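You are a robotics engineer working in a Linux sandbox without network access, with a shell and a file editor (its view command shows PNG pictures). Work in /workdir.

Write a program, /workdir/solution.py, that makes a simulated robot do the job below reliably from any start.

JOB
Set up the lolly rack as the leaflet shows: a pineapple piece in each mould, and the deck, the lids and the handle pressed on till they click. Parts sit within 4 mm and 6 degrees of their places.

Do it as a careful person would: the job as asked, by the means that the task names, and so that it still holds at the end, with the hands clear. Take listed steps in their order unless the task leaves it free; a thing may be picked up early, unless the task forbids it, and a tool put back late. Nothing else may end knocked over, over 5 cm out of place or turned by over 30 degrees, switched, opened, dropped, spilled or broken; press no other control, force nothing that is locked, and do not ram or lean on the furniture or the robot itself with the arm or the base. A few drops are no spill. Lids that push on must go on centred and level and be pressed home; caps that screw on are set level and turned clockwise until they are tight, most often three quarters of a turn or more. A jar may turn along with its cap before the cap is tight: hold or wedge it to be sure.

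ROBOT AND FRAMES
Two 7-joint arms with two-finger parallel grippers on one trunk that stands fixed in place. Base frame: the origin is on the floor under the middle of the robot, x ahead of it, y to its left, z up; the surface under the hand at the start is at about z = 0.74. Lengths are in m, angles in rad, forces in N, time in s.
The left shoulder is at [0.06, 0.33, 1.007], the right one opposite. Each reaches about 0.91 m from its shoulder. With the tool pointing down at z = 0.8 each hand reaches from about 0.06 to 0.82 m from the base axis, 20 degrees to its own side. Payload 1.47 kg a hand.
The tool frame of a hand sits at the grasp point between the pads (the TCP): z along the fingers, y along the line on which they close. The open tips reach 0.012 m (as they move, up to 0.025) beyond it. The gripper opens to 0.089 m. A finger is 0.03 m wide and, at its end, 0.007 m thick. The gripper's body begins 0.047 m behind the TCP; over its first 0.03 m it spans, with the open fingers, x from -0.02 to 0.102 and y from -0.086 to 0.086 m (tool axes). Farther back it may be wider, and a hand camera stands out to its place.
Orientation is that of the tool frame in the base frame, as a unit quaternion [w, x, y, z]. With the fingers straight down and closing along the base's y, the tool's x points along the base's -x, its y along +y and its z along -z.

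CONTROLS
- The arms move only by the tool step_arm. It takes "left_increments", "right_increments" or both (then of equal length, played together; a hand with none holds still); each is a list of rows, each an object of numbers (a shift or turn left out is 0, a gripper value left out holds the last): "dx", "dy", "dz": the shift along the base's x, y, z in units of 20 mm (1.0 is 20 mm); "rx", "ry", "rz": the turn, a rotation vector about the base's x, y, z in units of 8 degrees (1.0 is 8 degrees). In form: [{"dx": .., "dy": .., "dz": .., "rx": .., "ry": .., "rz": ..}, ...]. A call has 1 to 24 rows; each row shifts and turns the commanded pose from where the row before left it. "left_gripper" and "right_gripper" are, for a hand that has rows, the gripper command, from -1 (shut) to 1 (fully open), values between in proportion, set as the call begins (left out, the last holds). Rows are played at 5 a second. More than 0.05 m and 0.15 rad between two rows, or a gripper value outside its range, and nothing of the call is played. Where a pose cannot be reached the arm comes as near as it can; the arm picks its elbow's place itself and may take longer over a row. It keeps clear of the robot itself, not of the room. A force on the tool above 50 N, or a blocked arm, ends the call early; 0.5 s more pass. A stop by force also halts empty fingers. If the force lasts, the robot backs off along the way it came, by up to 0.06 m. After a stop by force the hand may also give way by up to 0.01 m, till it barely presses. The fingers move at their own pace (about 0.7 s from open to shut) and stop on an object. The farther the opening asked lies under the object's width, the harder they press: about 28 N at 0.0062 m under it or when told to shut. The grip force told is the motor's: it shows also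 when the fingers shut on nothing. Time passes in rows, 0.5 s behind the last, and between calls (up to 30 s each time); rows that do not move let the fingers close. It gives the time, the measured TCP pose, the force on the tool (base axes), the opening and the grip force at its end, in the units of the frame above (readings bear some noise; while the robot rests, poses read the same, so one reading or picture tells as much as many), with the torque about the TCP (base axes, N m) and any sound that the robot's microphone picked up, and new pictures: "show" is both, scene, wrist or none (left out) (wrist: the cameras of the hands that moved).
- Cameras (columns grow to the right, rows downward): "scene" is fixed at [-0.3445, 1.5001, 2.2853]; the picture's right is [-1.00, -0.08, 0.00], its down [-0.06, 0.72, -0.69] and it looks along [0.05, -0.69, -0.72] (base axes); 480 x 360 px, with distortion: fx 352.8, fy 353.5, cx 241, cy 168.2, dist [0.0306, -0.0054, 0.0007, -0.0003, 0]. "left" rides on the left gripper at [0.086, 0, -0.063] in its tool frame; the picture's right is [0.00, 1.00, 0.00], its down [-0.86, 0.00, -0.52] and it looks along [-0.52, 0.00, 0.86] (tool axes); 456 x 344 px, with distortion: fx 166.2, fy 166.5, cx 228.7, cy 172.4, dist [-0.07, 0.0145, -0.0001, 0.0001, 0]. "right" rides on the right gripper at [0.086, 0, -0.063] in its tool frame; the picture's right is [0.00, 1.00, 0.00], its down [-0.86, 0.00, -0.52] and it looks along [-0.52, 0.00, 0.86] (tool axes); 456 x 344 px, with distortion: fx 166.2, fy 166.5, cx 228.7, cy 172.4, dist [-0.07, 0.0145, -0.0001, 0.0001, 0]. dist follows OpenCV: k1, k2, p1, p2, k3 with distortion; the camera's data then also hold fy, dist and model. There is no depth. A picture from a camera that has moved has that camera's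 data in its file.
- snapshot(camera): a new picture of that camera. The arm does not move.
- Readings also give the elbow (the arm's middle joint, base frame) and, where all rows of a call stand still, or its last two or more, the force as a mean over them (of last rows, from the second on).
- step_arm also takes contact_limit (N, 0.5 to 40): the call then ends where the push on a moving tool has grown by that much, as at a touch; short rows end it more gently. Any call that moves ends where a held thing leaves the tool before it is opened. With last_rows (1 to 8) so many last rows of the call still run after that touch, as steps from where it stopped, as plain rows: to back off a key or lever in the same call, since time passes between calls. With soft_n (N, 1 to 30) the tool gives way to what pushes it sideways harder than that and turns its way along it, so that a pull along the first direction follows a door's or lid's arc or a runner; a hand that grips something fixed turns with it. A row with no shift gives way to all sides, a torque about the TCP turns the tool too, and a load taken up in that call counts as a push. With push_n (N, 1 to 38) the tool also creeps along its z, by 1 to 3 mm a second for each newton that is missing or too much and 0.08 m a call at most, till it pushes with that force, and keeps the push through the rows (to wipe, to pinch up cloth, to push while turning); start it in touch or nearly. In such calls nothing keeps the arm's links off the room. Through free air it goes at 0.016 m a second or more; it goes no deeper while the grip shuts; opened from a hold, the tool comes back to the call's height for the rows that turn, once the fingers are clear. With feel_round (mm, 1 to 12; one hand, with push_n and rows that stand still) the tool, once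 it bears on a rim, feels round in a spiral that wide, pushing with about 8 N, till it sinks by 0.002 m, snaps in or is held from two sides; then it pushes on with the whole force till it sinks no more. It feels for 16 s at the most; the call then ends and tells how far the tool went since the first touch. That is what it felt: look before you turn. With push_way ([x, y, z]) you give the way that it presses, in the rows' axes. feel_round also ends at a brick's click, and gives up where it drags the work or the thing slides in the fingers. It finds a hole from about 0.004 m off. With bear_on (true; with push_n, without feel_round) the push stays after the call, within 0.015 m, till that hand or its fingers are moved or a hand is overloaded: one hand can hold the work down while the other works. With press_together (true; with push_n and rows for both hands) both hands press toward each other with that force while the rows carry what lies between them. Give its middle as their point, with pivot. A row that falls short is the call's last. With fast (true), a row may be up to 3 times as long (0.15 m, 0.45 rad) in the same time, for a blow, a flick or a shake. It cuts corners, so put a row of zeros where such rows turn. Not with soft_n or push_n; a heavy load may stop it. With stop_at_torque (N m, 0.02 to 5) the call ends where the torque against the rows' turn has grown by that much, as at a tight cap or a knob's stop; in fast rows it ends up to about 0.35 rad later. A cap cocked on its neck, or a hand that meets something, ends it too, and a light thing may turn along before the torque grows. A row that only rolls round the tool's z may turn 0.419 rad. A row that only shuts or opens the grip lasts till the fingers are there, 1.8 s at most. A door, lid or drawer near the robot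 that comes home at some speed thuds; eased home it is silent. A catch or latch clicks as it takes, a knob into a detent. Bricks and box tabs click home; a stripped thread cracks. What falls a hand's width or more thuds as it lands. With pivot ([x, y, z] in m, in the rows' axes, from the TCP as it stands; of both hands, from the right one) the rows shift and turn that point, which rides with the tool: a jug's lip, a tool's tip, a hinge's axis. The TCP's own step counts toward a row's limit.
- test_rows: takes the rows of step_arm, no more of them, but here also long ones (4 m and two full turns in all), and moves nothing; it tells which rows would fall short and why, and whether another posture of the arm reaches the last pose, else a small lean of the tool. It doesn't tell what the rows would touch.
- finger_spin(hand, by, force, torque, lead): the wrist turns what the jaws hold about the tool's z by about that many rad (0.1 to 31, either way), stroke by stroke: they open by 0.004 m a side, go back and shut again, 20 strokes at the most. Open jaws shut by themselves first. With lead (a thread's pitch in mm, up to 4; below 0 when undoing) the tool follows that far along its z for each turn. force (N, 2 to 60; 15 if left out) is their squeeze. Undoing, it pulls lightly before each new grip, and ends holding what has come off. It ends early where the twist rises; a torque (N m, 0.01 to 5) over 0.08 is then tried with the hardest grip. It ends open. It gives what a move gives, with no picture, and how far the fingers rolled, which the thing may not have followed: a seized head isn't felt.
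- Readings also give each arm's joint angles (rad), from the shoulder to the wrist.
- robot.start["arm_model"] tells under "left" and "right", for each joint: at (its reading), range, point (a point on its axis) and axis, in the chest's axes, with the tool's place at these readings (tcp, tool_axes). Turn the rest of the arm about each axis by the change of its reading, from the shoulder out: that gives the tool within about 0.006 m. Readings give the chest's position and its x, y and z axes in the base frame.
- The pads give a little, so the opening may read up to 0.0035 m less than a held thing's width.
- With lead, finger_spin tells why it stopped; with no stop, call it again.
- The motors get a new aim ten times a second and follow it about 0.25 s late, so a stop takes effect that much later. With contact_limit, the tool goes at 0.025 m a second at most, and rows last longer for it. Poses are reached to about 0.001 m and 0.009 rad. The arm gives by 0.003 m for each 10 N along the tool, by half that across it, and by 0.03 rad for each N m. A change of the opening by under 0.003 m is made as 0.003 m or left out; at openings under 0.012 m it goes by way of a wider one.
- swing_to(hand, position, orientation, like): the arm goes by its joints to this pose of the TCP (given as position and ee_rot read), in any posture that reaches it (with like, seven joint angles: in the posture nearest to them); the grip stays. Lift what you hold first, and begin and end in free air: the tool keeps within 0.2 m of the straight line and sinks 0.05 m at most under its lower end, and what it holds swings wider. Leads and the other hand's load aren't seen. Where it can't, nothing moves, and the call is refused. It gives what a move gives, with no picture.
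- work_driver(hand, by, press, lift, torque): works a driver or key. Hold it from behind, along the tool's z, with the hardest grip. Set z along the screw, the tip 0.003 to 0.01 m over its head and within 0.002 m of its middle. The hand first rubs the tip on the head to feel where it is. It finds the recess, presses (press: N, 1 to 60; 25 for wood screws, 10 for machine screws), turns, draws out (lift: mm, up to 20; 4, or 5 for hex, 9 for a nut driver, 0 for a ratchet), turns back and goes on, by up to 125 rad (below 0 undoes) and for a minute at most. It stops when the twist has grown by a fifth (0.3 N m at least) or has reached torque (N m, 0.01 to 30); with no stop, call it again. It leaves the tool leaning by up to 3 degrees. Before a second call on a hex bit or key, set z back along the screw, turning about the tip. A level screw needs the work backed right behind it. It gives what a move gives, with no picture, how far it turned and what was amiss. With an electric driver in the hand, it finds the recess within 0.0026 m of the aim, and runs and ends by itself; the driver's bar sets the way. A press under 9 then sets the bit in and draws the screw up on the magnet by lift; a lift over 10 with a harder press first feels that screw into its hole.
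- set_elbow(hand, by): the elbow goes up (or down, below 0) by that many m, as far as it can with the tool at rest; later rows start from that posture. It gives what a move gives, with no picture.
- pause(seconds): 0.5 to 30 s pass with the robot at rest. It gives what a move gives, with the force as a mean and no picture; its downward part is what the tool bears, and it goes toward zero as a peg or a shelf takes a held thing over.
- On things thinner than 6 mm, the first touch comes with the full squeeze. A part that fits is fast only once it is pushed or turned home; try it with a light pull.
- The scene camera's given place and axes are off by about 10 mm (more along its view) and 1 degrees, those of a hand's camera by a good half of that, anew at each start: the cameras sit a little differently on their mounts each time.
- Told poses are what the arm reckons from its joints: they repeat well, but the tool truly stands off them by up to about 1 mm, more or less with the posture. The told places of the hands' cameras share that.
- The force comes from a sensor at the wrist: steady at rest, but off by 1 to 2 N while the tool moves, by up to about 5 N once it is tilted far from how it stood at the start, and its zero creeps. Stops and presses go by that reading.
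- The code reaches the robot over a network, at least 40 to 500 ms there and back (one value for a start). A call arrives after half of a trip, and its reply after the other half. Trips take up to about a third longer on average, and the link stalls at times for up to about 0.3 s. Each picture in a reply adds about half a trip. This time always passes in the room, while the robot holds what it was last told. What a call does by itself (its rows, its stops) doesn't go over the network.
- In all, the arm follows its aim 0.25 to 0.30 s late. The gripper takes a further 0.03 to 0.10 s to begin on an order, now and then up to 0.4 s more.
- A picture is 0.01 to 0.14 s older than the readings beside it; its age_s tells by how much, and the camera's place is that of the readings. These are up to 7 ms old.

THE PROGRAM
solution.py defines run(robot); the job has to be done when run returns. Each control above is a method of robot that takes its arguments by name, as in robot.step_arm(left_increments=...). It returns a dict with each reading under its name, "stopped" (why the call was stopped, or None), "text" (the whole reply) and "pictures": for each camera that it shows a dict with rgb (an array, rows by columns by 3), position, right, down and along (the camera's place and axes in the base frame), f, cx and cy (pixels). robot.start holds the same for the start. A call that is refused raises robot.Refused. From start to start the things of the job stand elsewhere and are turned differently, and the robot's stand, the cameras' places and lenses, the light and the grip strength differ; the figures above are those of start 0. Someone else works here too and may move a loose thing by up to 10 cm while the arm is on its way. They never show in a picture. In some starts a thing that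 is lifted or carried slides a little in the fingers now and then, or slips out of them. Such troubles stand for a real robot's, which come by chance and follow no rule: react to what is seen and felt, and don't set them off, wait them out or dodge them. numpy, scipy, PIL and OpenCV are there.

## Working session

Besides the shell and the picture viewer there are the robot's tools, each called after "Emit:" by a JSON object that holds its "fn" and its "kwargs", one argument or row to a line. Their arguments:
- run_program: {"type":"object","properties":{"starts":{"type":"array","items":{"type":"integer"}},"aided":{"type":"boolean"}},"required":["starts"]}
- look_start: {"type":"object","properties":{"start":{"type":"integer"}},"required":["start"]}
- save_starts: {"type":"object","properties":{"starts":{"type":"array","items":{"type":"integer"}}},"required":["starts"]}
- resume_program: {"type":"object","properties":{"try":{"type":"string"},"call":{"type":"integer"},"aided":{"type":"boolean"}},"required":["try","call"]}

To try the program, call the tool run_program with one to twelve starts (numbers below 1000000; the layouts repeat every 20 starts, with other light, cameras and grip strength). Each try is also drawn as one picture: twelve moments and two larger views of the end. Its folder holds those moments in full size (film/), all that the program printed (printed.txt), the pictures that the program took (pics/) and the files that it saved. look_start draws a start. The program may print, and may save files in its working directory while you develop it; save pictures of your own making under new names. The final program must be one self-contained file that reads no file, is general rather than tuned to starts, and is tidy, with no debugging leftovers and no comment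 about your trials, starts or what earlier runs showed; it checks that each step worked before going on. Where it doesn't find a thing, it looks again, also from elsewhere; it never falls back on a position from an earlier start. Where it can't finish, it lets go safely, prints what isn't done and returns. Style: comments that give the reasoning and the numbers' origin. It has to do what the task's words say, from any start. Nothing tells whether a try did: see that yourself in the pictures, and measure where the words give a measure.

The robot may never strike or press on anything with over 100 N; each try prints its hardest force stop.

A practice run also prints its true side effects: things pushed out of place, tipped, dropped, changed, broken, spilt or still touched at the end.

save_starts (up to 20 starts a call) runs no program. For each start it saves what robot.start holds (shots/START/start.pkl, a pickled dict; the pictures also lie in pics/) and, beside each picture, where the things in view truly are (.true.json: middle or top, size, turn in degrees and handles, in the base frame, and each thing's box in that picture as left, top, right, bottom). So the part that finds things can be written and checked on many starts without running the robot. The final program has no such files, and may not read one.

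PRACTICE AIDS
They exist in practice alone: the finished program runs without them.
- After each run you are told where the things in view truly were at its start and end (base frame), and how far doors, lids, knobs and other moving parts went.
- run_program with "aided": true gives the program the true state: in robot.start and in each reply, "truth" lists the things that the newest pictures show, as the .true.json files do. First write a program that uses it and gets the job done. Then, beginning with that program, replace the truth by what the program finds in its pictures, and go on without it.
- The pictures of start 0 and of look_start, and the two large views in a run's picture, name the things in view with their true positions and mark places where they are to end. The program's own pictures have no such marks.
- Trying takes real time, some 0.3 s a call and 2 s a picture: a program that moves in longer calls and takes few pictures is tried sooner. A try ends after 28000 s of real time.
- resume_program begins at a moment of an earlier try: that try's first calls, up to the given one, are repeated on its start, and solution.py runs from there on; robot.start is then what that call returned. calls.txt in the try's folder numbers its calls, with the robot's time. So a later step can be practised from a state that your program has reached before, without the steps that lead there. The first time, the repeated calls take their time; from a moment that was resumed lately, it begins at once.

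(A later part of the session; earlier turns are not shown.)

```bash
cd /workdir && cat src/d_arm.py src/e_scene.py
```

```text
# ------------------------------------------------------------------------------------------------
# Moving
# ------------------------------------------------------------------------------------------------

class Trouble(Exception):
    """A step did not go as planned; the caller looks again and starts it anew."""


# A picture that shows nothing of use can make the numerics fail, which is a reason to look again, too.
SETBACKS = (Trouble, ValueError, IndexError, cv2.error)


class Slipped(Trouble):
    def __init__(self, hand):
        super().__init__(f'the {hand.load.name} slipped from the {hand.name} hand')
        hand.load.last_seen, hand.grasp = hand.load_pose[:3, 3], None


class Arm:
    """The joints of one arm, to judge which poses it reaches with ease."""

    def __init__(self, model, chest):
        self.at, self.range = np.array(model['at']), np.array(model['range'])
        self.points, self.axes = apply(chest, model['point']), unit(np.array(model['axis']) @ chest[:3, :3].T)
        self.tool = chest @ frame(model['tcp'], np.array(model['tool_axes']).T)
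        self.shoulder = self.points[1]
        # Elbow up and wrist straight: the posture that the arm keeps to when it has the choice.
        self.easy = self.at * (1, 0, 0, 1, 0, 1, 0)
        self.easy_place = self.forward(self.easy[None])[0][0, :3, 3]

    def forward(self, angles):
        """The tool's poses, and each joint's axis and a point on it."""
        T, axes, points = np.tile(np.eye(4), (len(angles), 1, 1)), [], []
        for axis, point, by in zip(self.axes, self.points, (angles - self.at).T):
            axes.append(T[:, :3, :3] @ axis)
            points.append(T[:, :3, :3] @ point + T[:, :3, 3])
            joint = np.tile(np.eye(4), (len(angles), 1, 1))
            joint[:, :3, :3] = turn(by[:, None] * axis)
            joint[:, :3, 3] = point - joint[:, :3, :3] @ point
            T = T @ joint
        return T @ self.tool, np.stack(axes, 1), np.stack(points, 1)

    def solve(self, poses):
        """Joint angles for the poses, and the strain of each: 0 is easy, 1 or more is out of reach."""
        poses = np.asarray(poses)
        out, ahead = poses[:, :3, 3] - 0.2 * poses[:, :3, 2] - self.shoulder, self.easy_place - self.shoulder
        easy = np.tile(self.easy, (len(poses), 1))
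        easy[:, 0] += self.axes[0, 2] * (np.arctan2(out[:, 1], out[:, 0]) - np.arctan2(ahead[1], ahead[0]))
        q = easy.copy()
        for k in range(16):
            # Six joints bring the tool's place and z axis there; the seventh then gives the twist.
            T, axes, points = self.forward(q)
            miss = np.c_[poses[:, :3, 3] - T[:, :3, 3], 0.3 * (poses[:, :3, 2] - T[:, :3, 2])]
            slope = np.concatenate([np.cross(axes, T[:, None, :3, 3] - points),
                                    0.3 * np.cross(axes, T[:, None, :3, 2])], -1)[:, :6]
            ease = 0.002 * (k < 10) * np.array([0, 0, 1, 0, 0.3, 0])
            pull = (slope @ miss[..., None])[..., 0] + ease * (easy - q)[:, :6]
            step = np.linalg.solve(slope @ slope.swapaxes(1, 2) + np.diag(ease + 0.0006), pull[..., None])[..., 0]
            q[:, :6] = np.clip(q[:, :6] + np.clip(step, -0.4, 0.4), *self.range[:6].T * 0.95)
        q[:, 6] = np.arctan2((np.cross(T[:, :3, 0], poses[:, :3, 0]) * axes[:, 6]).sum(1),
                             (T[:, :3, 0] * poses[:, :3, 0]).sum(1))
        stretch = np.linalg.norm(points[:, 5] - self.shoulder, axis=1)      # 0.649 with a straight arm
        strain = np.max([ramp(stretch, 0.56, 0.636), ramp(-stretch, -0.26, -0.15), ramp(np.abs(q[:, 6]), 2.2, 2.9),
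                         ramp(np.abs(q[:, 4]), 1.4, 2.4), ramp(np.linalg.norm(miss, axis=1), 0.002, 0.004)], 0)
        return q, strain


def between(A, B, step=0.035, extra_twist=0.0):
    """Poses from A to B in rows of at most `step` and 0.13 rad. The tool's z swings the short way;
    a whole extra turn about it lets the wrist go round the other way."""
    swing = unit(np.cross(A[:3, 2], B[:3, 2])) * np.arccos(np.clip(A[:3, 2] @ B[:3, 2], -1, 1))
    twist = turn_of((turn(swing) @ A[:3, :3]).T @ B[:3, :3])[2] + extra_twist
    shift = B[:3, 3] - A[:3, 3]
    n = int(max(np.linalg.norm(shift) / step, np.hypot(np.linalg.norm(swing), twist) / 0.13)) + 1
    return [frame(A[:3, 3] + s * shift, turn(s * swing) @ A[:3, :3] @ turn(s * twist * Z))
            for s in np.arange(1, n + 1) / n]


def through(corners, step=0.025):
    """Poses along straight lines; a still row at each corner keeps the arm from cutting it."""
    return [T for A, B in zip(corners, corners[1:]) if not np.allclose(A, B) for T in between(A, B, step) + [B]]


def rows_through(poses):
    """step_arm's rows, in its units of 20 mm and 8 degrees, from the first pose through the rest."""
    steps = [np.r_[(B[:3, 3] - A[:3, 3]) / 0.02, turn_of(B[:3, :3] @ A[:3, :3].T) / (8 * DEG)]
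             for A, B in zip(poses, poses[1:])]
    return [dict(zip(('dx', 'dy', 'dz', 'rx', 'ry', 'rz'), map(float, step))) for step in steps]


def backed(poses, by):
    return poses @ frame(-Z * by)


def lifted(poses, by):
    return frame(Z * by) @ poses


HOVER = 0.05        # a hand comes and goes straight along its fingers for this far
DOWN = np.diag([-1.0, 1.0, -1.0])
CAMERA = np.array([0.086, 0, -0.063])       # in the tool's frame, as the task gives it
# Stiffness of the joints in N m per rad, from how far the tool gives under a known push.
STIFFNESS = np.array([700, 700, 650, 650, 70, 70, 70])


class Hand:
    """One arm with its gripper and camera. `pose` is where the tool is, `aim` where it was last sent."""

    def __init__(self, robot, name):
        self.robot, self.name, self.other = robot, name, None
        start = robot.start
        self.arm = Arm(start['arm_model'][name], frame(start['chest position'], np.array(start['chest axes']).T))
        self.side = np.sign(self.arm.shoulder[1])
        self.mount_fix = np.eye(4)
        self.grasp, self.patch = None, None
        self.read(start)
        self.aim = self.pose

    def read(self, reply):
        w, x, y, z = reply[self.name + '_ee_rot']
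        self.pose = frame(reply[self.name + '_position'], Rotation.from_quat([x, y, z, w]).as_matrix())
        self.gap, self.squeeze = reply[self.name + '_finger_gap'], reply[self.name + '_grip_force']
        self.wrench = np.r_[reply[self.name + '_force'], reply[self.name + '_ft_torque']]
        self.joints, self.clock = np.array(reply[self.name + '_joint angles']), reply['clock']

    @property
    def load(self):
        return self.grasp and self.grasp.grips.part

    @property
    def load_pose(self):
        return self.pose @ inv(self.grasp.held)

    def boxes(self):
        return gripper_boxes(self.gap) + (placed(inv(self.grasp.held), self.load.boxes) if self.load else [])

    def call(self, control, **arguments):
        try:
            reply = control(**arguments)
        except self.robot.Refused as reason:
            raise Trouble(f'the {self.name} hand may not move so: {reason}')
        if self.load and 'snap' in (reply.get('heard') or ''):
            self.grasp.clicked = True
        for hand in (self, self.other):
            hand.read(reply)
        return reply['stopped']

    def rows(self, poses):
        return {self.name + '_increments': rows_through([self.aim] + poses)}

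    def send(self, poses, **options):
        """One call of step_arm through the poses; gives the reason if it stopped early."""
        stopped = self.call(self.robot.step_arm, **self.rows(poses), **options)
        # Rows add to the commanded pose, which a stop puts where the tool is.
        self.aim = self.pose if stopped else poses[-1]
        for hand in (self, self.other):
            if hand.load and (hand.gap < max(hand.grasp.grips.width - 0.012, 0.001) or hand.squeeze < 0.6):
                raise Slipped(hand)
        return stopped

    def play(self, poses, **options):
        """Any number of poses, in calls of 24 rows; gives the reason if it stopped early."""
        while poses:
            stopped = self.send(poses[:24], **options)
            way, angle = apart(self.aim, self.pose)
            if way > 0.0025 or angle > 1.5 * DEG:
                self.aim = self.pose
            if stopped or way > 0.03:
                return stopped or 'out of reach'
            poses = poses[24:] and between(self.aim, poses[24]) + poses[25:]
        return None

    def follow(self, poses, exact=False, **options):
        """Go through the poses, with two still rows to settle, and make sure of the arrival. The
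        joints stick by about 0.5 mm and 0.4 degrees; for an exact arrival that is commanded on top."""
        stopped = self.play(poses + poses[-1:] * 2, **options)
        allowed = np.array([1.5 * MM, 0.7 * DEG]) / (3 if exact else 1)
        for _ in range(2):
            if stopped or (apart(self.pose, poses[-1]) < allowed).all():
                break
            self.aim = self.pose
            stopped = self.play(between(self.aim, poses[-1], 0.005) + poses[-1:] * 2, **options)
        way, angle = apart(self.pose, poses[-1])
        if stopped or way > 0.004 or angle > 2.5 * DEG:
            raise Trouble(f'the {self.name} hand did not get there: {stopped or "out of reach"}')

    def straight(self, target, step=0.012, **options):
        self.follow(between(self.aim, target, step), **options)

    def open_to(self, gap):
        """The command runs in proportion from -1 (shut) to 1 (open)."""
        self.play([self.aim], **{self.name + '_gripper': float(np.clip(2 * gap / OPEN - 1, -1, 1))})

    def pinch(self, grips):
        """Shut the fingers and make sure that they hold something of the right width. Fruit dents
        from about 7 N; asking for 1.7 mm less than its width gives about 4 N, and each mm more 4.5 N.
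        The fingers make no move under 3 mm, so a step of 1 mm goes by way of a wider opening."""
        part = grips.part
        asked = grips.width + (0.002 if grips.kind == WEAK else -0.0017) if part is PIECE else 0
        self.open_to(asked)
        while self.squeeze < 1.5 and asked > max(grips.width - 0.008, 0.009):
            asked -= 0.001
            self.open_to(asked + 0.005)
            self.open_to(asked)
        if self.squeeze < 1.5 or self.gap < 0.001 or abs(self.gap - grips.width) > 0.004 and part is not PIECE:
            raise Trouble(f'the {self.name} hand did not get hold of the {part.name}')

    def let_go(self, grips):
        """Open and draw back along the fingers."""
        self.grasp = None
        self.open_to(grips.opening)
        self.play(between(self.aim, backed(self.aim, HOVER), 0.01) + [backed(self.aim, HOVER)] * 2)

    def press(self, point, idle):
        """Push the held part straight down through a point, harder by steps, till it clicks. The
        joints are springs, so a command straight down would also push sideways and drag the rack:
        the command leads the tool by just as much as the springs give under the wanted force."""
        rest = self.pose
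        for force in (5, 12, 22, 30, 36, 41, 45):       # push fits take 5 to 35 N; the arm stops at 50 N
            T, axes, points = (value[0] for value in self.arm.forward(self.joints[None]))
            jacobian = np.c_[np.cross(axes, T[:3, 3] - points), axes]
            wanted = force * np.r_[Z, np.cross(point - self.pose[:3, 3], Z)]
            # Side forces are taken back by 60 % a step only, as the joints' stiffness is not known better.
            missing = (wanted - self.wrench + idle) * (0.6, 0.6, 1, 0.6, 0.6, 0.6)
            lead = -jacobian.T @ (jacobian @ missing / STIFFNESS)
            lead += np.r_[rest[:2, 3] - self.pose[:2, 3], 0, turn_of(rest[:3, :3] @ self.pose[:3, :3].T)]
            target = frame(self.aim[:3, 3] + lead[:3], turn(lead[3:]) @ self.aim[:3, :3])
            clicked = self.grasp.clicked
            if self.send(between(self.aim, target, 0.003) + [target] * 2) or clicked:
                break
        self.send(between(self.aim, self.pose, 0.005) + [self.pose] * 2)
        return self.grasp.clicked

    def reaches(self, poses):
        """Ask the robot whether it could go through these poses from where it is."""
        picks = np.unique(np.linspace(0, len(poses) - 1, 24).round().astype(int))
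        try:
            reply = self.robot.test_rows(**self.rows([poses[k] for k in picks]))
        except self.robot.Refused:
            return False
        return 'short' not in reply['text']

    def routes(self, target, obstacles):
        """Free ways to the target, the shorter first: straight, or up and perhaps back, across and down."""
        ends, boxes = np.array([self.aim, target]), self.boxes()
        # What an end lies within is judged apart, so that it does not excuse meeting anything else.
        within = [clearance(ends, boxes, [obstacle]).min() < 0 for obstacle in obstacles]
        groups = [[obstacle for obstacle, kind in zip(obstacles, within) if kind == wanted] for wanted in (True, False)]
        at_ends = [clearance(ends, boxes, group) - 0.002 for group in groups]

        def free(poses):
            """20 mm of room are kept, but for the last bit at an end that has less."""
            away = np.linalg.norm(np.array(poses)[:, None, :3, 3] - ends[:, :3, 3], axis=-1)
            return all((clearance(poses, boxes, group) >= np.minimum((room + 0.1 * away).min(1), 0.02)).all()
                       for group, room in zip(groups, at_ends))

        def climb(T, height, back):
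            towards = unit((self.arm.shoulder - T[:3, 3]) * (1, 1, 0))
            for corner in (T, lifted(T, 0.05), backed(T, 0.06), backed(T, 0.12)):
                corners = [T, corner, shifted(corner, Z * max(height - corner[2, 3], 0) + back * towards)]
                if free([T] + through(corners, 0.01)):
                    return corners
            return None

        low, high = np.sort(ends[:, 2, 3])
        # The lowest come first, so that what slips does not fall far; high up the arm reaches less far out.
        for height, back in [(0, 0), (high + 0.012, 0), (max(low + 0.05, 0.93), 0), (0.98, 0.05), (high + 0.06, 0),
                             (1.04, 0.1), (1.12, 0.17)]:
            up, down = climb(self.aim, height, back), climb(target, height, back)
            for extra in (0, 2 * np.pi, -2 * np.pi) if up and down else ():
                if free(between(up[-1], down[-1], 0.015, extra)):
                    yield through(up, 0.035) + between(up[-1], down[-1], 0.035, extra) + down[-1:] + through(down[::-1])

    def go(self, target, obstacles, then=()):
        """Take a way to the target that is free and in reach, also for the poses that are to follow.
        Tells whether there was one."""
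        for poses in self.routes(target, list(obstacles) + [TABLE_BOX] + placed(self.other.pose, self.other.boxes())):
            twist = np.unwrap(np.r_[self.joints[6], self.arm.solve(poses)[0][:, 6]])
            if np.abs(twist[1:]).max() < 3.3 and abs(twist[-1]) < np.pi and self.reaches(poses + list(then)):
                self.follow(poses)
                return True
        return False

    @property
    def cramped(self):
        """Rows that pass near a straight wrist can leave it bent backwards, where little is in reach."""
        return self.joints[5] < -0.3 and self.arm.solve([self.pose])[0][0, 5] > 0

    def rise(self):
        """Feel the way back along the fingers and up to where a swing clears the rack and the leaflet."""
        back = backed(self.aim, HOVER)
        up = lifted(back, max(1.05 - back[2, 3], 0))
        self.play(through([self.aim, back, up, shifted(up, X * min(0.45 - up[0, 3], 0))]), contact_limit=10)
        if self.pose[2, 3] < 1.0:
            raise Trouble(f'the {self.name} hand finds no free way')

    def swing(self, pose):
        """In rows the shoulder's first and third joints drift against each other till one is at its
        end. A swing, in free air, brings the easy posture back."""
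        easy = self.arm.solve([pose])[0][0]
        if np.abs(easy - self.joints).max() > 0.9 or apart(pose, self.pose)[0] > 0.02:
            x, y, z, w = Rotation.from_matrix(pose[:3, :3]).as_quat().tolist()
            self.call(self.robot.swing_to, hand=self.name, position=pose[:3, 3].tolist(),
                      orientation=[w, x, y, z], like=easy.tolist())
            self.aim = self.pose

    def view(self):
        picture = self.robot.snapshot(camera=self.name)['pictures'][self.name]
        robot = placed(self.pose, gripper_boxes(self.gap)) + placed(self.other.pose, gripper_boxes(self.other.gap))
        return View(picture, self, robot)


# ------------------------------------------------------------------------------------------------
# Keeping track of the things on the table
# ------------------------------------------------------------------------------------------------

class Thing:
    """A part on the table. One that belongs to the rack also has its seat in the base's frame."""

    def __init__(self, part, pose, seat=None):
        self.part, self.pose, self.seat = part, pose, seat

    @property
    def boxes(self):
        return placed(self.pose, self.part.boxes)


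# Loose parts stand up to 105 mm tall, so above this slab the hand is safe before they are known.
CLUTTER = box((100, 1200), (-800, 1000), (-740, 110), frame(Z * TABLE))
# The leaflet stands behind the work; till it is found, the hands keep out of all that room.
BACKDROP = box((680, 1200), (-800, 1000), (0, 290), frame(Z * TABLE))


def viewing_axes():
    """The tool pointing down at every yaw, upright and leant to its four sides."""
    leans = [np.zeros(3)] + [axis * angle * DEG for axis in (X, -X, Y, -Y) for angle in (18, 36, 54)]
    return np.array([turn(Z * yaw * DEG) @ DOWN @ turn(lean) for yaw in range(0, 360, 15) for lean in leans])


VIEWING_AXES = viewing_axes()
# Lines of sight in the tool's axes that pass clear of the fingers and of the picture's rim.
SIGHT_LINES = unit(np.array([(-0.325, 0, 1), (0, 0, 1), (-0.1, 0.35, 1), (-0.1, -0.35, 1)]))


class Scene:
    """The two hands and the known things, and the moves that have to keep clear of them."""

    def __init__(self, robot):
        self.things, self.fixtures = [], []
        self.failed = []        # the grasps that have not worked for the seat in hand
        self.hands = self.left, self.right = Hand(robot, 'left'), Hand(robot, 'right')
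        self.left.other, self.right.other = self.right, self.left

    def add(self, part, pose, seat=None):
        self.things.append(Thing(part, pose, seat))
        return self.things[-1]

    def all(self, part):
        return [thing for thing in self.things if thing.part is part]

    def loose(self, part):
        return [thing for thing in self.all(part) if thing.seat is None]

    def rack(self):
        return [thing for thing in self.things if thing.seat is not None]

    def obstacles(self, *but):
        return [b for thing in self.things if thing not in but for b in thing.boxes] + self.fixtures

    def keep_off(self):
        """Obstacles for moves that have no need to come near the table."""
        return self.obstacles() + [CLUTTER] + ([] if self.all(LEAFLET) else [BACKDROP])

    def screens(self, *but):
        """What blocks or blurs a camera's sight, but for some things or hands' loads."""
        held = [Thing(hand.load, hand.load_pose) for hand in self.hands if hand.load and hand not in but]
        return [b for thing in self.things + held if thing not in but for b in thing.boxes]

    def screened(self, views, *but):
        return [view.hide(self.screens(*but)) for view in views]

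    def park(self, hand):
        """Take a hand out of the way; with a load it stays over the table, in case that slips."""
        place = hand.patch + 0.29 * Z if hand.load else (0.33, 0.5 * hand.side, 1.08)
        rest = frame(place, turn(Z * hand.side * 90 * DEG) @ DOWN)
        if apart(hand.pose, rest)[0] > 0.02:
            if not hand.go(rest, self.keep_off()):
                hand.rise()
            hand.swing(rest)

    def travel(self, hand, target, obstacles, then=()):
        """Go to a pose; where no way leads there from here, start afresh from the parking place."""
        if hand.cramped or not hand.go(target, obstacles, then):
            self.park(hand)
            if not hand.go(target, obstacles, then):
                raise Trouble(f'the {hand.name} hand finds no free way')

    def free_hand(self, point):
        """The empty hand that is nearer to a point, with the other one out of its way."""
        hand = min(self.hands, key=lambda hand: np.linalg.norm(hand.arm.shoulder - point) + bool(hand.load))
        self.park(hand.other)
        if hand.gap < OPEN - 0.005:
            hand.open_to(OPEN)
        return hand

    def look(self, hand, point, earlier=(), near=0.2, but=(), steep=62, within=25, turned=0.0):
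        """A view of a point from about `near` away and `steep` degrees above, from another side than
        the earlier views. With `turned`, the hand should also be turned otherwise than it was then."""
        axes, lines, ranges = (a.ravel() for a in np.indices((len(VIEWING_AXES), len(SIGHT_LINES), 3)))
        axes, ranges = VIEWING_AXES[axes], near * np.array([1, 1.25, 1.6])[ranges]
        sight = (axes @ SIGHT_LINES[lines, :, None])[..., 0]
        eyes = point - sight * ranges[:, None]
        poses = np.tile(np.eye(4), (len(axes), 1, 1))
        poses[:, :3, :3], poses[:, :3, 3] = axes, eyes - axes @ CAMERA

        def turned_from(T):
            return np.arccos(np.clip(((axes * T[:3, :3]).sum((1, 2)) - 1) / 2, -1, 1))
        cost = 0.35 * turned_from(hand.pose) + 2 * (ranges / near - 1) + 0.15 * (lines > 0)
        cost += ((np.arcsin(np.minimum(-sight[:, 2], 1)) / DEG - steep) / within) ** 2 + 0.4 * (1 + axes[:, 2, 2])
        for view in earlier:
            angle = np.arccos(np.clip(sight @ unit(point - view.pose[:3, 3]), -1, 1))
            cost += 2.5 * ramp(-angle, -45 * DEG, 0) + turned * ramp(-turned_from(view.tool), -90 * DEG, 0)
        if hand.other.load:     # the other arm is at work, so the wrist keeps to its own side
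            cost += 4 * ramp((point[1] - backed(poses, 0.2)[:, 1, 3]) * hand.side, -0.25, 0.05)
        cost[poses[:, 2, 3] < TABLE + 0.14] = np.inf        # the fingertips stay over the loose parts
        order = np.argsort(cost)[:1500]
        poses, eyes, cost = poses[order], eyes[order], cost[order]
        strain, other = hand.arm.solve(poses)[1], placed(hand.other.pose, gripper_boxes(hand.other.gap))
        cost += strain + 99 * (strain > 0.9) + 99 * (clearance(poses, hand.boxes(), self.keep_off() + other) < 0.025)
        sight = point + np.linspace(0.15, 1, 18)[:, None, None] * (eyes - point)
        cost += 3 * (distance(sight, self.screens(hand, *but) + other) < 0.003).any(0)
        best = [poses[k] for k in np.argsort(cost)[:12] if cost[k] < 99]
        for _ in range(2 if best else 0):
            if not hand.cramped and any(hand.go(pose, self.keep_off()) for pose in best):
                return hand.view().hide(self.screens(*but))
            self.park(hand)
        raise Trouble(f'the {hand.name} camera cannot be brought to look at {point.round(2)}')

    def inspect(self, hand, point, count, **options):
        views = []
        while len(views) < count:
            views.append(self.look(hand, point, views, **options))
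        return views
```

```bash
cd /workdir && sed -n 1,15p src/f_grasp.py; sed -n 66,240p src/f_grasp.py; cat src/g_find.py
```

```text
# ------------------------------------------------------------------------------------------------
# Choosing grasps
# ------------------------------------------------------------------------------------------------

class Grips:
    """Tool poses, in a part's frame, that pinch the part where it is `width` wide. A loose part
    turns square to the closing pads, which gives the poses `held`. With a FINAL grip the part can be
    put in its place, with a FIRM one passed to the other hand, with a WEAK one only laid down again."""

    def __init__(self, part, kind, width, opening, poses, held, costs):
        self.part, self.kind, self.width, self.opening = part, kind, width, opening
        self.poses, self.held, self.costs = np.array(poses), np.array(held), np.array(costs)

DECK.rise, MOULD.rise, PIECE.rise, LID.rise, HANDLE.rise = 0.04, 0.1, 0.03, 0.065, 0.045
CLEAR = 0.08 * Z        # after a slanting way out, this brings a part above whatever it lay under


def coming_room(poses, opening, obstacles):
    """The room, up to 8 mm, that the open gripper has on its way in. It has to come from above."""
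    room = np.where(poses[:, 2, 2] < -0.3, 0.008, -1)
    for by in (0, 0.012, 0.028, HOVER):
        some = room > -0.01
        there = clearance(backed(poses[some], by), gripper_boxes(opening), obstacles + [TABLE_BOX], 0.008)
        room[some] = np.minimum(room[some], there)
    return room


def efforts(hand, poses, grips, obstacles, outs):
    """What it costs a hand to pinch or let go at these poses and to carry the part along each of
    the `outs` and on upwards; infinite where it cannot. Less than 8 mm of room cost more and more."""
    coming, costs = coming_room(poses, grips.opening, obstacles), np.full((len(outs), len(poses)), np.inf)
    for cost, out in zip(costs, outs):
        room = coming.copy()
        for shift in (0 * out, 0.25 * out, 0.6 * out, out, out + CLEAR / 2, out + CLEAR):
            free = room > 0.001
            there = clearance(frame(shift) @ poses[free], gripper_boxes(grips.width), obstacles, 0.008)
            room[free] = np.minimum(room[free], there)
        free = room > 0.001
        if free.any():
            ends = np.vstack([poses[free], backed(poses[free], HOVER),
                              frame(out + CLEAR * out[:2].any()) @ poses[free]])
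            strain = hand.arm.solve(ends)[1].reshape(3, -1).max(0)
            cost[free] = np.where(strain < 0.97, 1.5 * strain ** 2 + 2 * (1 - room[free] / 0.008) ** 2, np.inf)
    return costs


def ways_out(thing, obstacles):
    """Straight up if nothing lies over the thing, or if it stands in a hole (and so within another
    thing's box); else the slanting ways that bring it out from under what is over it."""
    def free(out):
        shifts = np.vstack([np.linspace(0 * out, out, 9), np.linspace(out, out + CLEAR, 9)])
        room = clearance([shifted(thing.pose, shift) for shift in shifts], thing.part.boxes, obstacles)
        return room.min() > min(room[0], 0.004) - 0.002

    up = Z * thing.part.rise
    if free(up) or tilt_of(thing.pose) < 10 * DEG and clearance(thing.pose, thing.part.boxes, obstacles) < -0.005:
        return [up]
    slants = (turn(Z * yaw * DEG) @ turn(X * lean * DEG) @ Z * length
              for lean, length in ((35, 0.065), (60, 0.06), (75, 0.07)) for yaw in range(0, 360, 30))
    return [out for out in slants if free(out)]


def pinches(points, tips, axes):
    """What pads with their tips at these places would pinch of a cloud of points: the two touches in
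    the tool's axes, and by how much they fail to hold. Rubber holds where the line between the
    touches is within 20 degrees of the pads' own, and the touches are not on a slope at a pad's rim."""
    local, rows = (points - tips[:, None]) @ axes, np.arange(len(tips))
    inside = np.minimum(0.016 - np.abs(local[..., 0]), 0.015 - np.abs(local[..., 2] + 0.015))      # a pad is 32 x 30 mm
    a, b, low, high = (local[rows, np.where(inside > margin, side * local[..., 1], -1).argmax(1)]
                       for margin in (0.005, -0.002) for side in (-1, 1))
    faults = np.maximum(np.hypot(*(b - a).T[::2]) - 0.35 * (b - a)[:, 1] - 0.002, 0)
    faults += np.maximum((high - low - b + a)[:, 1] - 0.004, 0) + (inside.max(1) <= 0.005) + ((b - a)[:, 1] < 0.002)
    return low, high, faults


def makeshift_grips(hand, thing, obstacles):
    """For a thing that lies where none of its grips can get at it: random pinches are bred till they
    hold, if possible near the thing's middle, with the hand free and in reach."""
    chance = np.random.default_rng(len(obstacles))
    points = apply(thing.pose, MOULD.wall if thing.part is MOULD else thing.part.points)

    def judge(tips, axes):
        low, high, faults = pinches(points, tips, axes)
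        widths = np.clip((high - low)[:, 1], 0, OPEN)
        poses = np.tile(np.eye(4), (len(tips), 1, 1))
        poses[:, :3, :3] = axes
        poses[:, :3, 3] = tips + axes[..., 1] * (low + high)[:, 1:2] / 2 - axes[..., 2] * tip_reach(widths)[:, None]
        openings, room = 0.004 * np.ceil(widths / 0.004 + 1.5), np.full(len(tips), -1.0)
        for opening in np.unique(openings[(faults < 0.03) & (openings < OPEN)]):
            some = (faults < 0.03) & (openings == opening)
            own = np.min([clearance(backed(poses[some], by), gripper_boxes(opening), thing.boxes)
                          for by in (0, 0.012, 0.028)], 0)
            room[some] = np.minimum(coming_room(poses[some], opening, obstacles), 0.005 + 3 * np.minimum(own, 0))
        strain = np.maximum(hand.arm.solve(poses)[1], hand.arm.solve(backed(poses, HOVER))[1])
        levers = np.linalg.norm(tips + (axes @ (low + high)[..., None])[..., 0] / 2 - points.mean(0), axis=1)
        costs = 3 * faults - room + 0.05 * np.maximum(strain - 0.8, 0) + 0.05 * levers
        return costs, faults, levers, poses, widths, openings

    tips = chance.choice(points, 3000) + chance.normal(size=(3000, 3)) * 0.005
    axes = random_axes(chance, 3000)
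    axes[axes[:, 2, 2] > 0] *= (1, -1, -1)
    tips, axes, _ = breed(lambda *pose: judge(*pose)[0], tips, axes, 0.003, 0.1, [(500, 12), (100, 28)])
    return [Grips(thing.part, WEAK, width, opening, *[[inv(thing.pose) @ pose]] * 2, [1.5 + 30 * lever])
            for cost, fault, lever, pose, width, opening in zip(*judge(tips, axes)) if cost < 0.002 and fault < 0.0005]


class Grasp:
    """One of a set of grips for one hand, with what it costs to use it."""

    def __init__(self, hand, grips, k, cost, thing=None, out=None):
        self.hand, self.grips, self.thing, self.out = hand, grips, thing, out
        self.pose, self.held, self.cost = grips.poses[k], grips.held[k], grips.costs[k] + cost
        self.doubts = 0         # how often the part has turned out not to be held as thought
        self.clicked = False


def cheapest(options):
    return sorted((option for option in options if np.isfinite(option.cost)), key=lambda option: option.cost)


def takings(hand, thing, obstacles, choice):
    """The grasps, out of a choice of grips, by which a hand can take a thing from where it is."""
    found, outs = [], ways_out(thing, obstacles)
    for grips in choice if outs else []:
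        costs = efforts(hand, thing.pose @ grips.poses, grips, obstacles, outs)
        found += [Grasp(hand, grips, k, costs[j, k], thing, outs[j]) for k, j in enumerate(costs.argmin(0))]
    return cheapest(found)


def leavings(hand, part, grips, poses, goals, obstacles):
    """For each of these poses of the tool on a part, the cost of putting the part at each goal."""
    poses = (np.array(goals) @ poses[:, None]).reshape(-1, 4, 4)
    return efforts(hand, poses, grips, obstacles, [Z * part.rise]).reshape(-1, len(goals))


def final_grasps(hand, part, goals, obstacles):
    """The grasps with which a hand can put a part at one of the goals."""
    return cheapest(Grasp(hand, grips, k, cost) for grips in part.grips if grips.kind == FINAL
                    for k, cost in enumerate(leavings(hand, part, grips, grips.poses, goals, obstacles).min(1)))


class Meeting:
    """The taking hand's grasp, and the part's pose as it changes hands."""

    def __init__(self, grasp, pose, cost):
        self.grasp, self.pose, self.cost = grasp, pose, cost


MEETING_TURNS = [(turn(Z * yaw * DEG) @ turn(X * swing * DEG) @ turn(-Y * lean * DEG),
                  (abs(yaw) + abs(swing) + lean) / 150)
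                 for yaw in (0, -30, 30) for swing in (0, -20, 20) for lean in (0, 25)]


def meetings(part, giving, takings, over, obstacles):
    """Ways to pass a part on to one of the other hand's grasps. The hands meet in a V, each from its
    own side, low over a point well inside the table, so that what slips does not fall far."""
    taken, given = np.array([grasp.held for grasp in takings]).reshape(-1, 4, 4), giving.held
    room = np.full(len(taken), 0.015)
    for grips in {grasp.grips for grasp in takings}:
        some = np.array([grasp.grips is grips for grasp in takings])
        for by in (0, 0.02, HOVER):
            coming = clearance(backed(taken[some], by), gripper_boxes(grips.opening),
                               placed(given, gripper_boxes(giving.grips.width)))
            going = clearance(taken[some], gripper_boxes(grips.width),
                              placed(backed(given, by), gripper_boxes(giving.grips.opening)))
            room[some] = np.min([room[some], coming, going], 0)
    first_costs = [grasp.cost for grasp in takings] + np.where(room > 0.004, 3 * (1 - room / 0.015) ** 2, np.inf)
    places, found = over + lattice((0, -0.07), (0, 0.1, 0.2), (0.19, 0.25)), []
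    for rank, j in enumerate(np.argsort(first_costs)[:16]):
        if np.isinf(first_costs[j]) or found and rank >= 4:
            break
        down, across = unit(given[:3, 2] + taken[j, :3, 2] + 1e-3 * given[:3, 0]), given[:3, 2] - taken[j, :3, 2]
        upright = Rotation.align_vectors([Y * takings[j].hand.side, -Z], [unit(across), down])[0].as_matrix()
        poses = np.array([frame(place, axes @ upright) for axes, _ in MEETING_TURNS for place in places])
        costs = np.add.outer([cost for _, cost in MEETING_TURNS], 4 * np.linalg.norm(places - over, axis=1)).ravel()
        costs += np.where(clearance(poses, part.boxes, obstacles) > 0.025, first_costs[j], np.inf)
        for grasp in (giving, takings[j]):
            strain = grasp.hand.arm.solve(backed(poses @ grasp.held, HOVER / 2))[1]
            free = clearance(poses @ grasp.held, gripper_boxes(grasp.grips.opening), obstacles) > 0.025
            costs += np.where(free & (strain < 0.8), 2 * strain ** 2, np.inf)
        found += [Meeting(takings[j], poses[k], costs[k]) for k in np.argsort(costs)[:3]]
    return cheapest(found)


# ------------------------------------------------------------------------------------------------
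# Finding the things
# ------------------------------------------------------------------------------------------------

SLIGHT = spread(3, 3, 3, 4, 4, 4)
SLID = spread(3, 3, 0.3, 0.2, 0.2, 2)
# Places to look at round a spot, as far apart as one set of views covers.
RING = [0.19 * np.array([np.cos(a), np.sin(a), 0]) for a in np.radians([180, 90, 270, 135, 225, 0, 45, 315])]
# Least share of a part's outline that has to show for it to count as found: over half, as shadows
# and drawings share a few edges with it. Rims are thin lines, which also turn up by chance, and
# the pieces are cut unevenly.
DECK.support, MOULD.support, PIECE.support, LID.support, HANDLE.support = 0.55, 0.75, 0.25, 0.55, 0.55


def needed(found, part):
    if not found:
        raise Trouble(f'the {part.name} is not to be seen')
    return found[0]


class Finder(Scene):
    """Finds the things, and checks that they are where they are thought to be."""

    def survey(self, attempt):
        """Find what stays in place, and calibrate both cameras: their told mounts are off by up to
        15 mm, but many views of a known shape agree only when the mount is right."""
        self.things, views = [], {hand: [hand.view().hide()] for hand in self.hands}
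        for hand, ys in ((self.left, (0.2, 0.5)), (self.right, (0.05, -0.25))):
            hand.mount_fix = np.eye(4)
            self.park(hand.other)
            for y in ys:
                views[hand].append(self.look(hand, np.array([0.55 + 0.05 * attempt, y, TABLE]), views[hand], near=0.38))
        views = views[self.left] + views[self.right]
        # The leaflet comes first, as its drawings have the parts' colours. It faces the robot, within 40 degrees.
        found = search(views, LEAFLET, TABLE, cell=0.006, yaws=np.arange(-130, -49, 4), least=0.15)
        leaflet = self.add(LEAFLET, needed(found, LEAFLET))
        views = self.screened(views)
        deck, self.base, self.holder = (
            self.add(part, needed(search(views, part, z, cell=0.005, yaws=np.arange(-180, end, 6), least=0.25), part))
            for part, z, end in ((DECK, TABLE + 0.004, 0), (BASE, TABLE, 0), (HOLDER, TABLE, 180)))
        self.base.seat = np.eye(4)
        views += self.calibrate(self.left, {deck: 4, self.base: 2}, RESTING)
        views += self.calibrate(self.right, {self.base: 5}, spread(1, 1, 1, 0.2, 0.2, 0.3))

        close = self.inspect(self.right, self.holder.pose[:3, 3] + 0.02 * Z, 5, near=0.27, but=[self.holder])
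        found = search(close, HOLDER, TABLE, around(self.holder.pose, 0.08), yaws=np.arange(-180, 180, 3), least=0.2)
        seen = fit(close, HOLDER, needed(found, HOLDER), RESTING, (10, 6, 4, 3, 2))
        self.holder.pose = needed(seen.good(0.35) and [seen.pose], HOLDER)
        views = self.screened(views + close, leaflet)
        leaflet.pose = needed(search(views, LEAFLET, TABLE, around(leaflet.pose, 0.06),
                                     yaws=yaw_of(leaflet.pose) / DEG + np.arange(-14, 15, 2), least=0.1), LEAFLET)
        self.spot_in_holder(close)
        # Where to begin looking: the moulds' tray is behind the deck, the fruit's plate in front of the base.
        self.usual = {DECK: deck.pose[:3, 3], MOULD: deck.pose[:3, 3] + 0.19 * X,
                      PIECE: self.base.pose[:3, 3] - 0.17 * X, LID: self.holder.pose[:3, 3] - 0.04 * X,
                      HANDLE: apply(self.holder.pose, 0.125 * Y)}
        for part, point in self.usual.items():
            part.last_seen = point
        self.usual[BASE] = self.base.pose[:3, 3]
        # The moulds stand in a block 18 mm high on the rear half of the deck's tray.
        self.fixtures = [box((-130, 130), (72, 190), (-4, 14), deck.pose)]
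        self.mark_patches()

    def mark_patches(self):
        """Each hand's free patch of table, away from the edges, which lie 0.2 m in front of the deck's
        middle and 0.33 m or more right of the holder's."""
        deck, holder = self.usual[DECK] * (1, 1, 0), self.holder.pose[:3, 3] * (1, 1, 0)
        self.left.patch, self.right.patch = deck + TABLE * Z, holder - 0.22 * Y + TABLE * Z
        self.brinks = [box((-1000, -200), (-2000, 2000), (0, 2000), frame(deck)),
                       box((-2000, 2000), (-1000, -330), (0, 2000), frame(holder))]

    def calibrate(self, hand, counts, unsure):
        """Take so many views of each thing, and fit the things and the camera's mount to them all."""
        self.park(hand.other)
        aside = list(counts) + [self.holder]
        views = [view for thing, count in counts.items()
                 for view in self.inspect(hand, thing.pose[:3, 3] + 0.01 * Z, count, near=0.21, but=aside, turned=2)]
        for reaches in ((14, 10, 6, 4), (3, 2, 2)):
            items = [(thing.part, thing.pose, unsure) for thing in counts]
            fits = fit_together(self.screened(views, *aside), items, reaches, hand)
            for thing, seen in zip(counts, fits):
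                thing.pose = seen.pose
        if not all(seen.good(0.5, 100) for seen in fits):
            raise Trouble(f'the {hand.name} camera could not be calibrated')
        return views

    def note(self, part, seen):
        """Take a fit for a loose part if it is good and not one that is known already."""
        new = all(apart(thing.pose, seen.pose)[0] > 0.012 for thing in self.all(part))
        return new and seen.good(part.support) and self.add(part, seen.pose)

    def spot_in_holder(self, views):
        """The handle in its blocks, and the lids that stand in the bars' slots."""
        for part, places in ((HANDLE, [(0, 125, 4)]), (LID, product((-82, 0, 82), (-45, 45), [60]))):
            self.screened(views)
            for place in places:
                self.note(part, fit(views, part, self.holder.pose @ frame(np.array(place) * MM), SLIGHT, (4, 3, 2)))

    def spot_upright(self, part, views, point):
        """The parts that stand as they should, on the table or on a tray up to 4 mm thick."""
        z, cell, least = {DECK: (0.004, 0.004, 0.3), MOULD: (0.087, 0.002, 0.2), PIECE: (0.004, 0.0015, 0.4)}[part]
        found = search(views, part, TABLE + z, around(frame(point), 0.2), cell, least=least, most=16, spacing=0.02)
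        unsure = spread(5, 5, 4 if part is MOULD else 1.5, 0.3, 0.3, 12)
        fits = [fit(views, part, rough, unsure, (4, 3, 2, 2)) for rough in found]
        for seen in sorted(fits, key=lambda seen: -seen.support):       # a fit that overlaps a better one is its echo
            if distance(apply(seen.pose, part.points), self.screens()).min() > 0:
                self.note(part, seen)

    def spot_tumbled(self, part, views, point, wanted):
        """Go up to each lump of the part's colour and find how the part lies there."""
        tried = [(pose, half + 0.015) for thing in self.all(LEAFLET) for pose, half in thing.boxes]
        if part is PIECE:       # the deck is as yellow, and shines through the moulds
            tried.append(box((-130, 130), (-75, 75), (0, 130), self.base.pose))
        for _ in range(wanted + 3):
            known = [b for thing in self.things if thing.part.colour == part.colour for b in thing.boxes]
            lumps = clumps(self.screened(views), part.colour, around(frame(point), 0.3), known + tried)
            if not lumps or len(self.loose(part)) >= wanted:
                return
            close = self.inspect(self.free_hand(lumps[0]), lumps[0], 3, near=0.19)
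            rough = locate(close + views, part, lumps[0], self.screens(*self.all(part)), known)
            if not self.note(part, fit(close, part, rough.pose, ANY, (3, 2, 2))):
                tried.append((frame(lumps[0]), np.full(3, 0.02)))

    def spot_toppled(self, views, point, wanted):
        """Go up to whatever looks like a fallen mould. It counts if it matches by over half of the 2.5
        that are possible. Against the white plate the rim does not show; gives such doubtful finds."""
        def find(views, point, radius, most):
            lookalikes = [b for thing in self.all(MOULD) + self.all(LEAFLET) for b in thing.boxes]
            views = [view.hide(self.screens(), lookalikes) for view in views]
            return locate_moulds(views, point, radius, self.screens(), most)

        doubtful = []
        for match, rough in find(views, point, 0.2, 10)[:wanted - len(self.loose(MOULD)) + 1]:
            middle = apply(rough, MOULD.middle / 2)
            if match > 0.85 and len(self.loose(MOULD)) < wanted and distance(middle[None], self.screens())[0] > 0:
                suspect = self.add(MOULD, rough)        # so that the hand keeps clear of it
                try:
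                    close = self.inspect(self.free_hand(middle), middle, 3, near=0.19, but=[suspect])
                finally:
                    self.things.remove(suspect)
                for match, pose in find(close + views, rough[:3, 3], 0.04, 3)[:1]:
                    if match > 1.28:
                        self.add(MOULD, pose)
                    elif match > 0.8:
                        tries = sum(apart(pose, tried.thing.pose)[0] < 0.02 for tried in self.failed)
                        doubtful.append((match - 0.2 * tries, pose))
        return doubtful

    def seek(self, part, wanted):
        """Look for loose parts of a kind if one has been lost or none is known: where it was last
        seen, where they come, at the rack, and all round these places till one turns up."""
        usual, lost, part.last_seen = self.usual[part], part.last_seen, None
        if lost is None and self.loose(part):
            return
        first, centres, doubtful = lost is usual, [], []
        for centre in (lost, usual, self.base.pose[:3, 3]):
            if centre is not None and all(np.linalg.norm((centre - other)[:2]) > 0.08 for other in centres):
                centres.append(centre)
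        rings = [centre + step for centre in centres for step in RING]
        enough = min(len(self.loose(part)) + 1, wanted)
        if lost is not None and not first and part in (MOULD, PIECE):       # it may have knocked its neighbours about
            self.things = [thing for thing in self.things
                           if thing not in self.loose(part) or np.linalg.norm((thing.pose[:3, 3] - lost)[:2]) > 0.12]
        for k, point in enumerate(centres[:1] + rings[:4] + centres[1:] + rings[4:]):
            if len(self.loose(part)) >= (wanted if first and k < 3 else enough):
                return
            height = TABLE + (0.06 if part is MOULD else 0.02)
            point = np.clip(point, (self.usual[DECK][0] - 0.15, -0.6, height), (0.9, 0.8, height))    # on the table
            try:
                views = self.inspect(self.free_hand(point), point, 4, near={LID: 0.26, MOULD: 0.235}.get(part, 0.21))
                if part in (LID, HANDLE):
                    self.spot_in_holder(views)
                else:
                    self.spot_upright(part, views, point)
                if part is not MOULD:
                    self.spot_tumbled(part, views, point, wanted)
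                elif not first and len(self.loose(part)) < wanted:
                    doubtful += self.spot_toppled(views, point, wanted)
            except SETBACKS as trouble:
                print(f'looking on elsewhere: {trouble}')
        if doubtful and not self.loose(part):
            self.add(part, max(doubtful, key=lambda find: find[0])[1])

    def confirm(self, hand, thing):
        """The pose of a thing as the hand above it sees it. Of a fallen mould one view shows too little."""
        part = thing.part
        if part is MOULD and tilt_of(thing.pose) > 4 * DEG:
            return thing.pose
        unsure = SLIGHT if part is LID else spread(3, 3, 0.5, 0.3, 0.3, 4)
        seen = fit(self.screened([hand.view()]), part, thing.pose, unsure, (4, 3, 2))
        if not seen.good(0.75 * part.support, 6):
            raise Trouble(f'the {part.name} is not where it was')
        return seen.pose

    def anchor(self):
        """The part of the rack that shows best where the rack stands."""
        return next((deck for deck in self.all(DECK) if deck.seat is not None), self.base)

    def move_rack(self, anchor_pose):
        rack = anchor_pose @ inv(self.anchor().seat)
        for thing in self.rack():
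            thing.pose = rack @ thing.seat

    def measure_rack(self, hand):
        """Find the rack with views from all round, in which the errors of single views cancel."""
        anchor, before, rack = self.anchor(), self.anchor().pose, self.rack()
        if not hand.other.load:
            self.park(hand.other)
        hand.open_to(OPEN)
        for near in (0.21, 0.3, 0.21):
            views = self.inspect(hand, anchor.pose[:3, 3] + 0.01 * Z, 4, near=near, steep=68, but=rack, turned=1)
            seen = fit(self.screened(views, anchor, self.base), anchor.part, anchor.pose, SLID, (5, 3, 2, 2))
            if seen.good(0.55, 80):
                self.move_rack(seen.pose)
                return views
            area = around(anchor.pose, 0.14)        # someone may have moved it by 0.1 m
            for rough in search(self.screened(views, *rack), anchor.part, anchor.pose[2, 3], area, least=0.15):
                self.move_rack(twin_nearest(rough, anchor.pose))
        self.move_rack(before)
        raise Trouble('the rack is not to be found')

    def check_rack(self, views, helper):
        """Make sure that the rack stands where it did, if the views show enough of it. One side's
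        view may be 3 mm off, and so may the other arm's reckoning: less than that is no news."""
        anchor, before = self.anchor(), self.anchor().pose
        seen = fit(self.screened(views, anchor, self.base), anchor.part, before, SLID, (4, 3, 2, 2))
        if seen.expected < 30 or seen.support > 0.35 and apart(seen.pose, before)[0] < 0.004:
            return seen
        self.measure_rack(helper)
        if (np.array(apart(anchor.pose, before)) > (0.003, 1.5 * DEG)).any():
            raise Trouble('the rack was not where it had been')
        self.move_rack(before)
        self.park(helper)
        return Fit(before, 0, 0)

    def check_load(self, hand, views):
        """Find the held part between the pads. It can slide along them and turn about the line on
        which they close, but hardly otherwise. The hand's own camera lies in that plane and cannot
        tell, so there has to be a view by the other hand."""
        closing = np.abs(hand.grasp.held[:3, 1])
        unsure = spread(*(4 - 2.5 * closing), *(1.5 + 5 * closing))
        self.screened(views, hand)
        guesses = [hand.pose @ frame(axes=turn(Y * swing * DEG)) @ inv(hand.grasp.held) for swing in (0, -15, 15)]
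        fits = [fit(views, hand.load, guesses[0], unsure, (4, 3, 2, 2))]
        fits += [fit(views, hand.load, guess, 2 * unsure, (12, 8, 5, 3, 2)) for guess in guesses]
        seen = max(fits, key=lambda seen: seen.support * seen.count)
        if not seen.good(0.45, 12):
            raise Trouble(f'the {hand.load.name} does not show in the {hand.name} hand')
        return seen.pose
```

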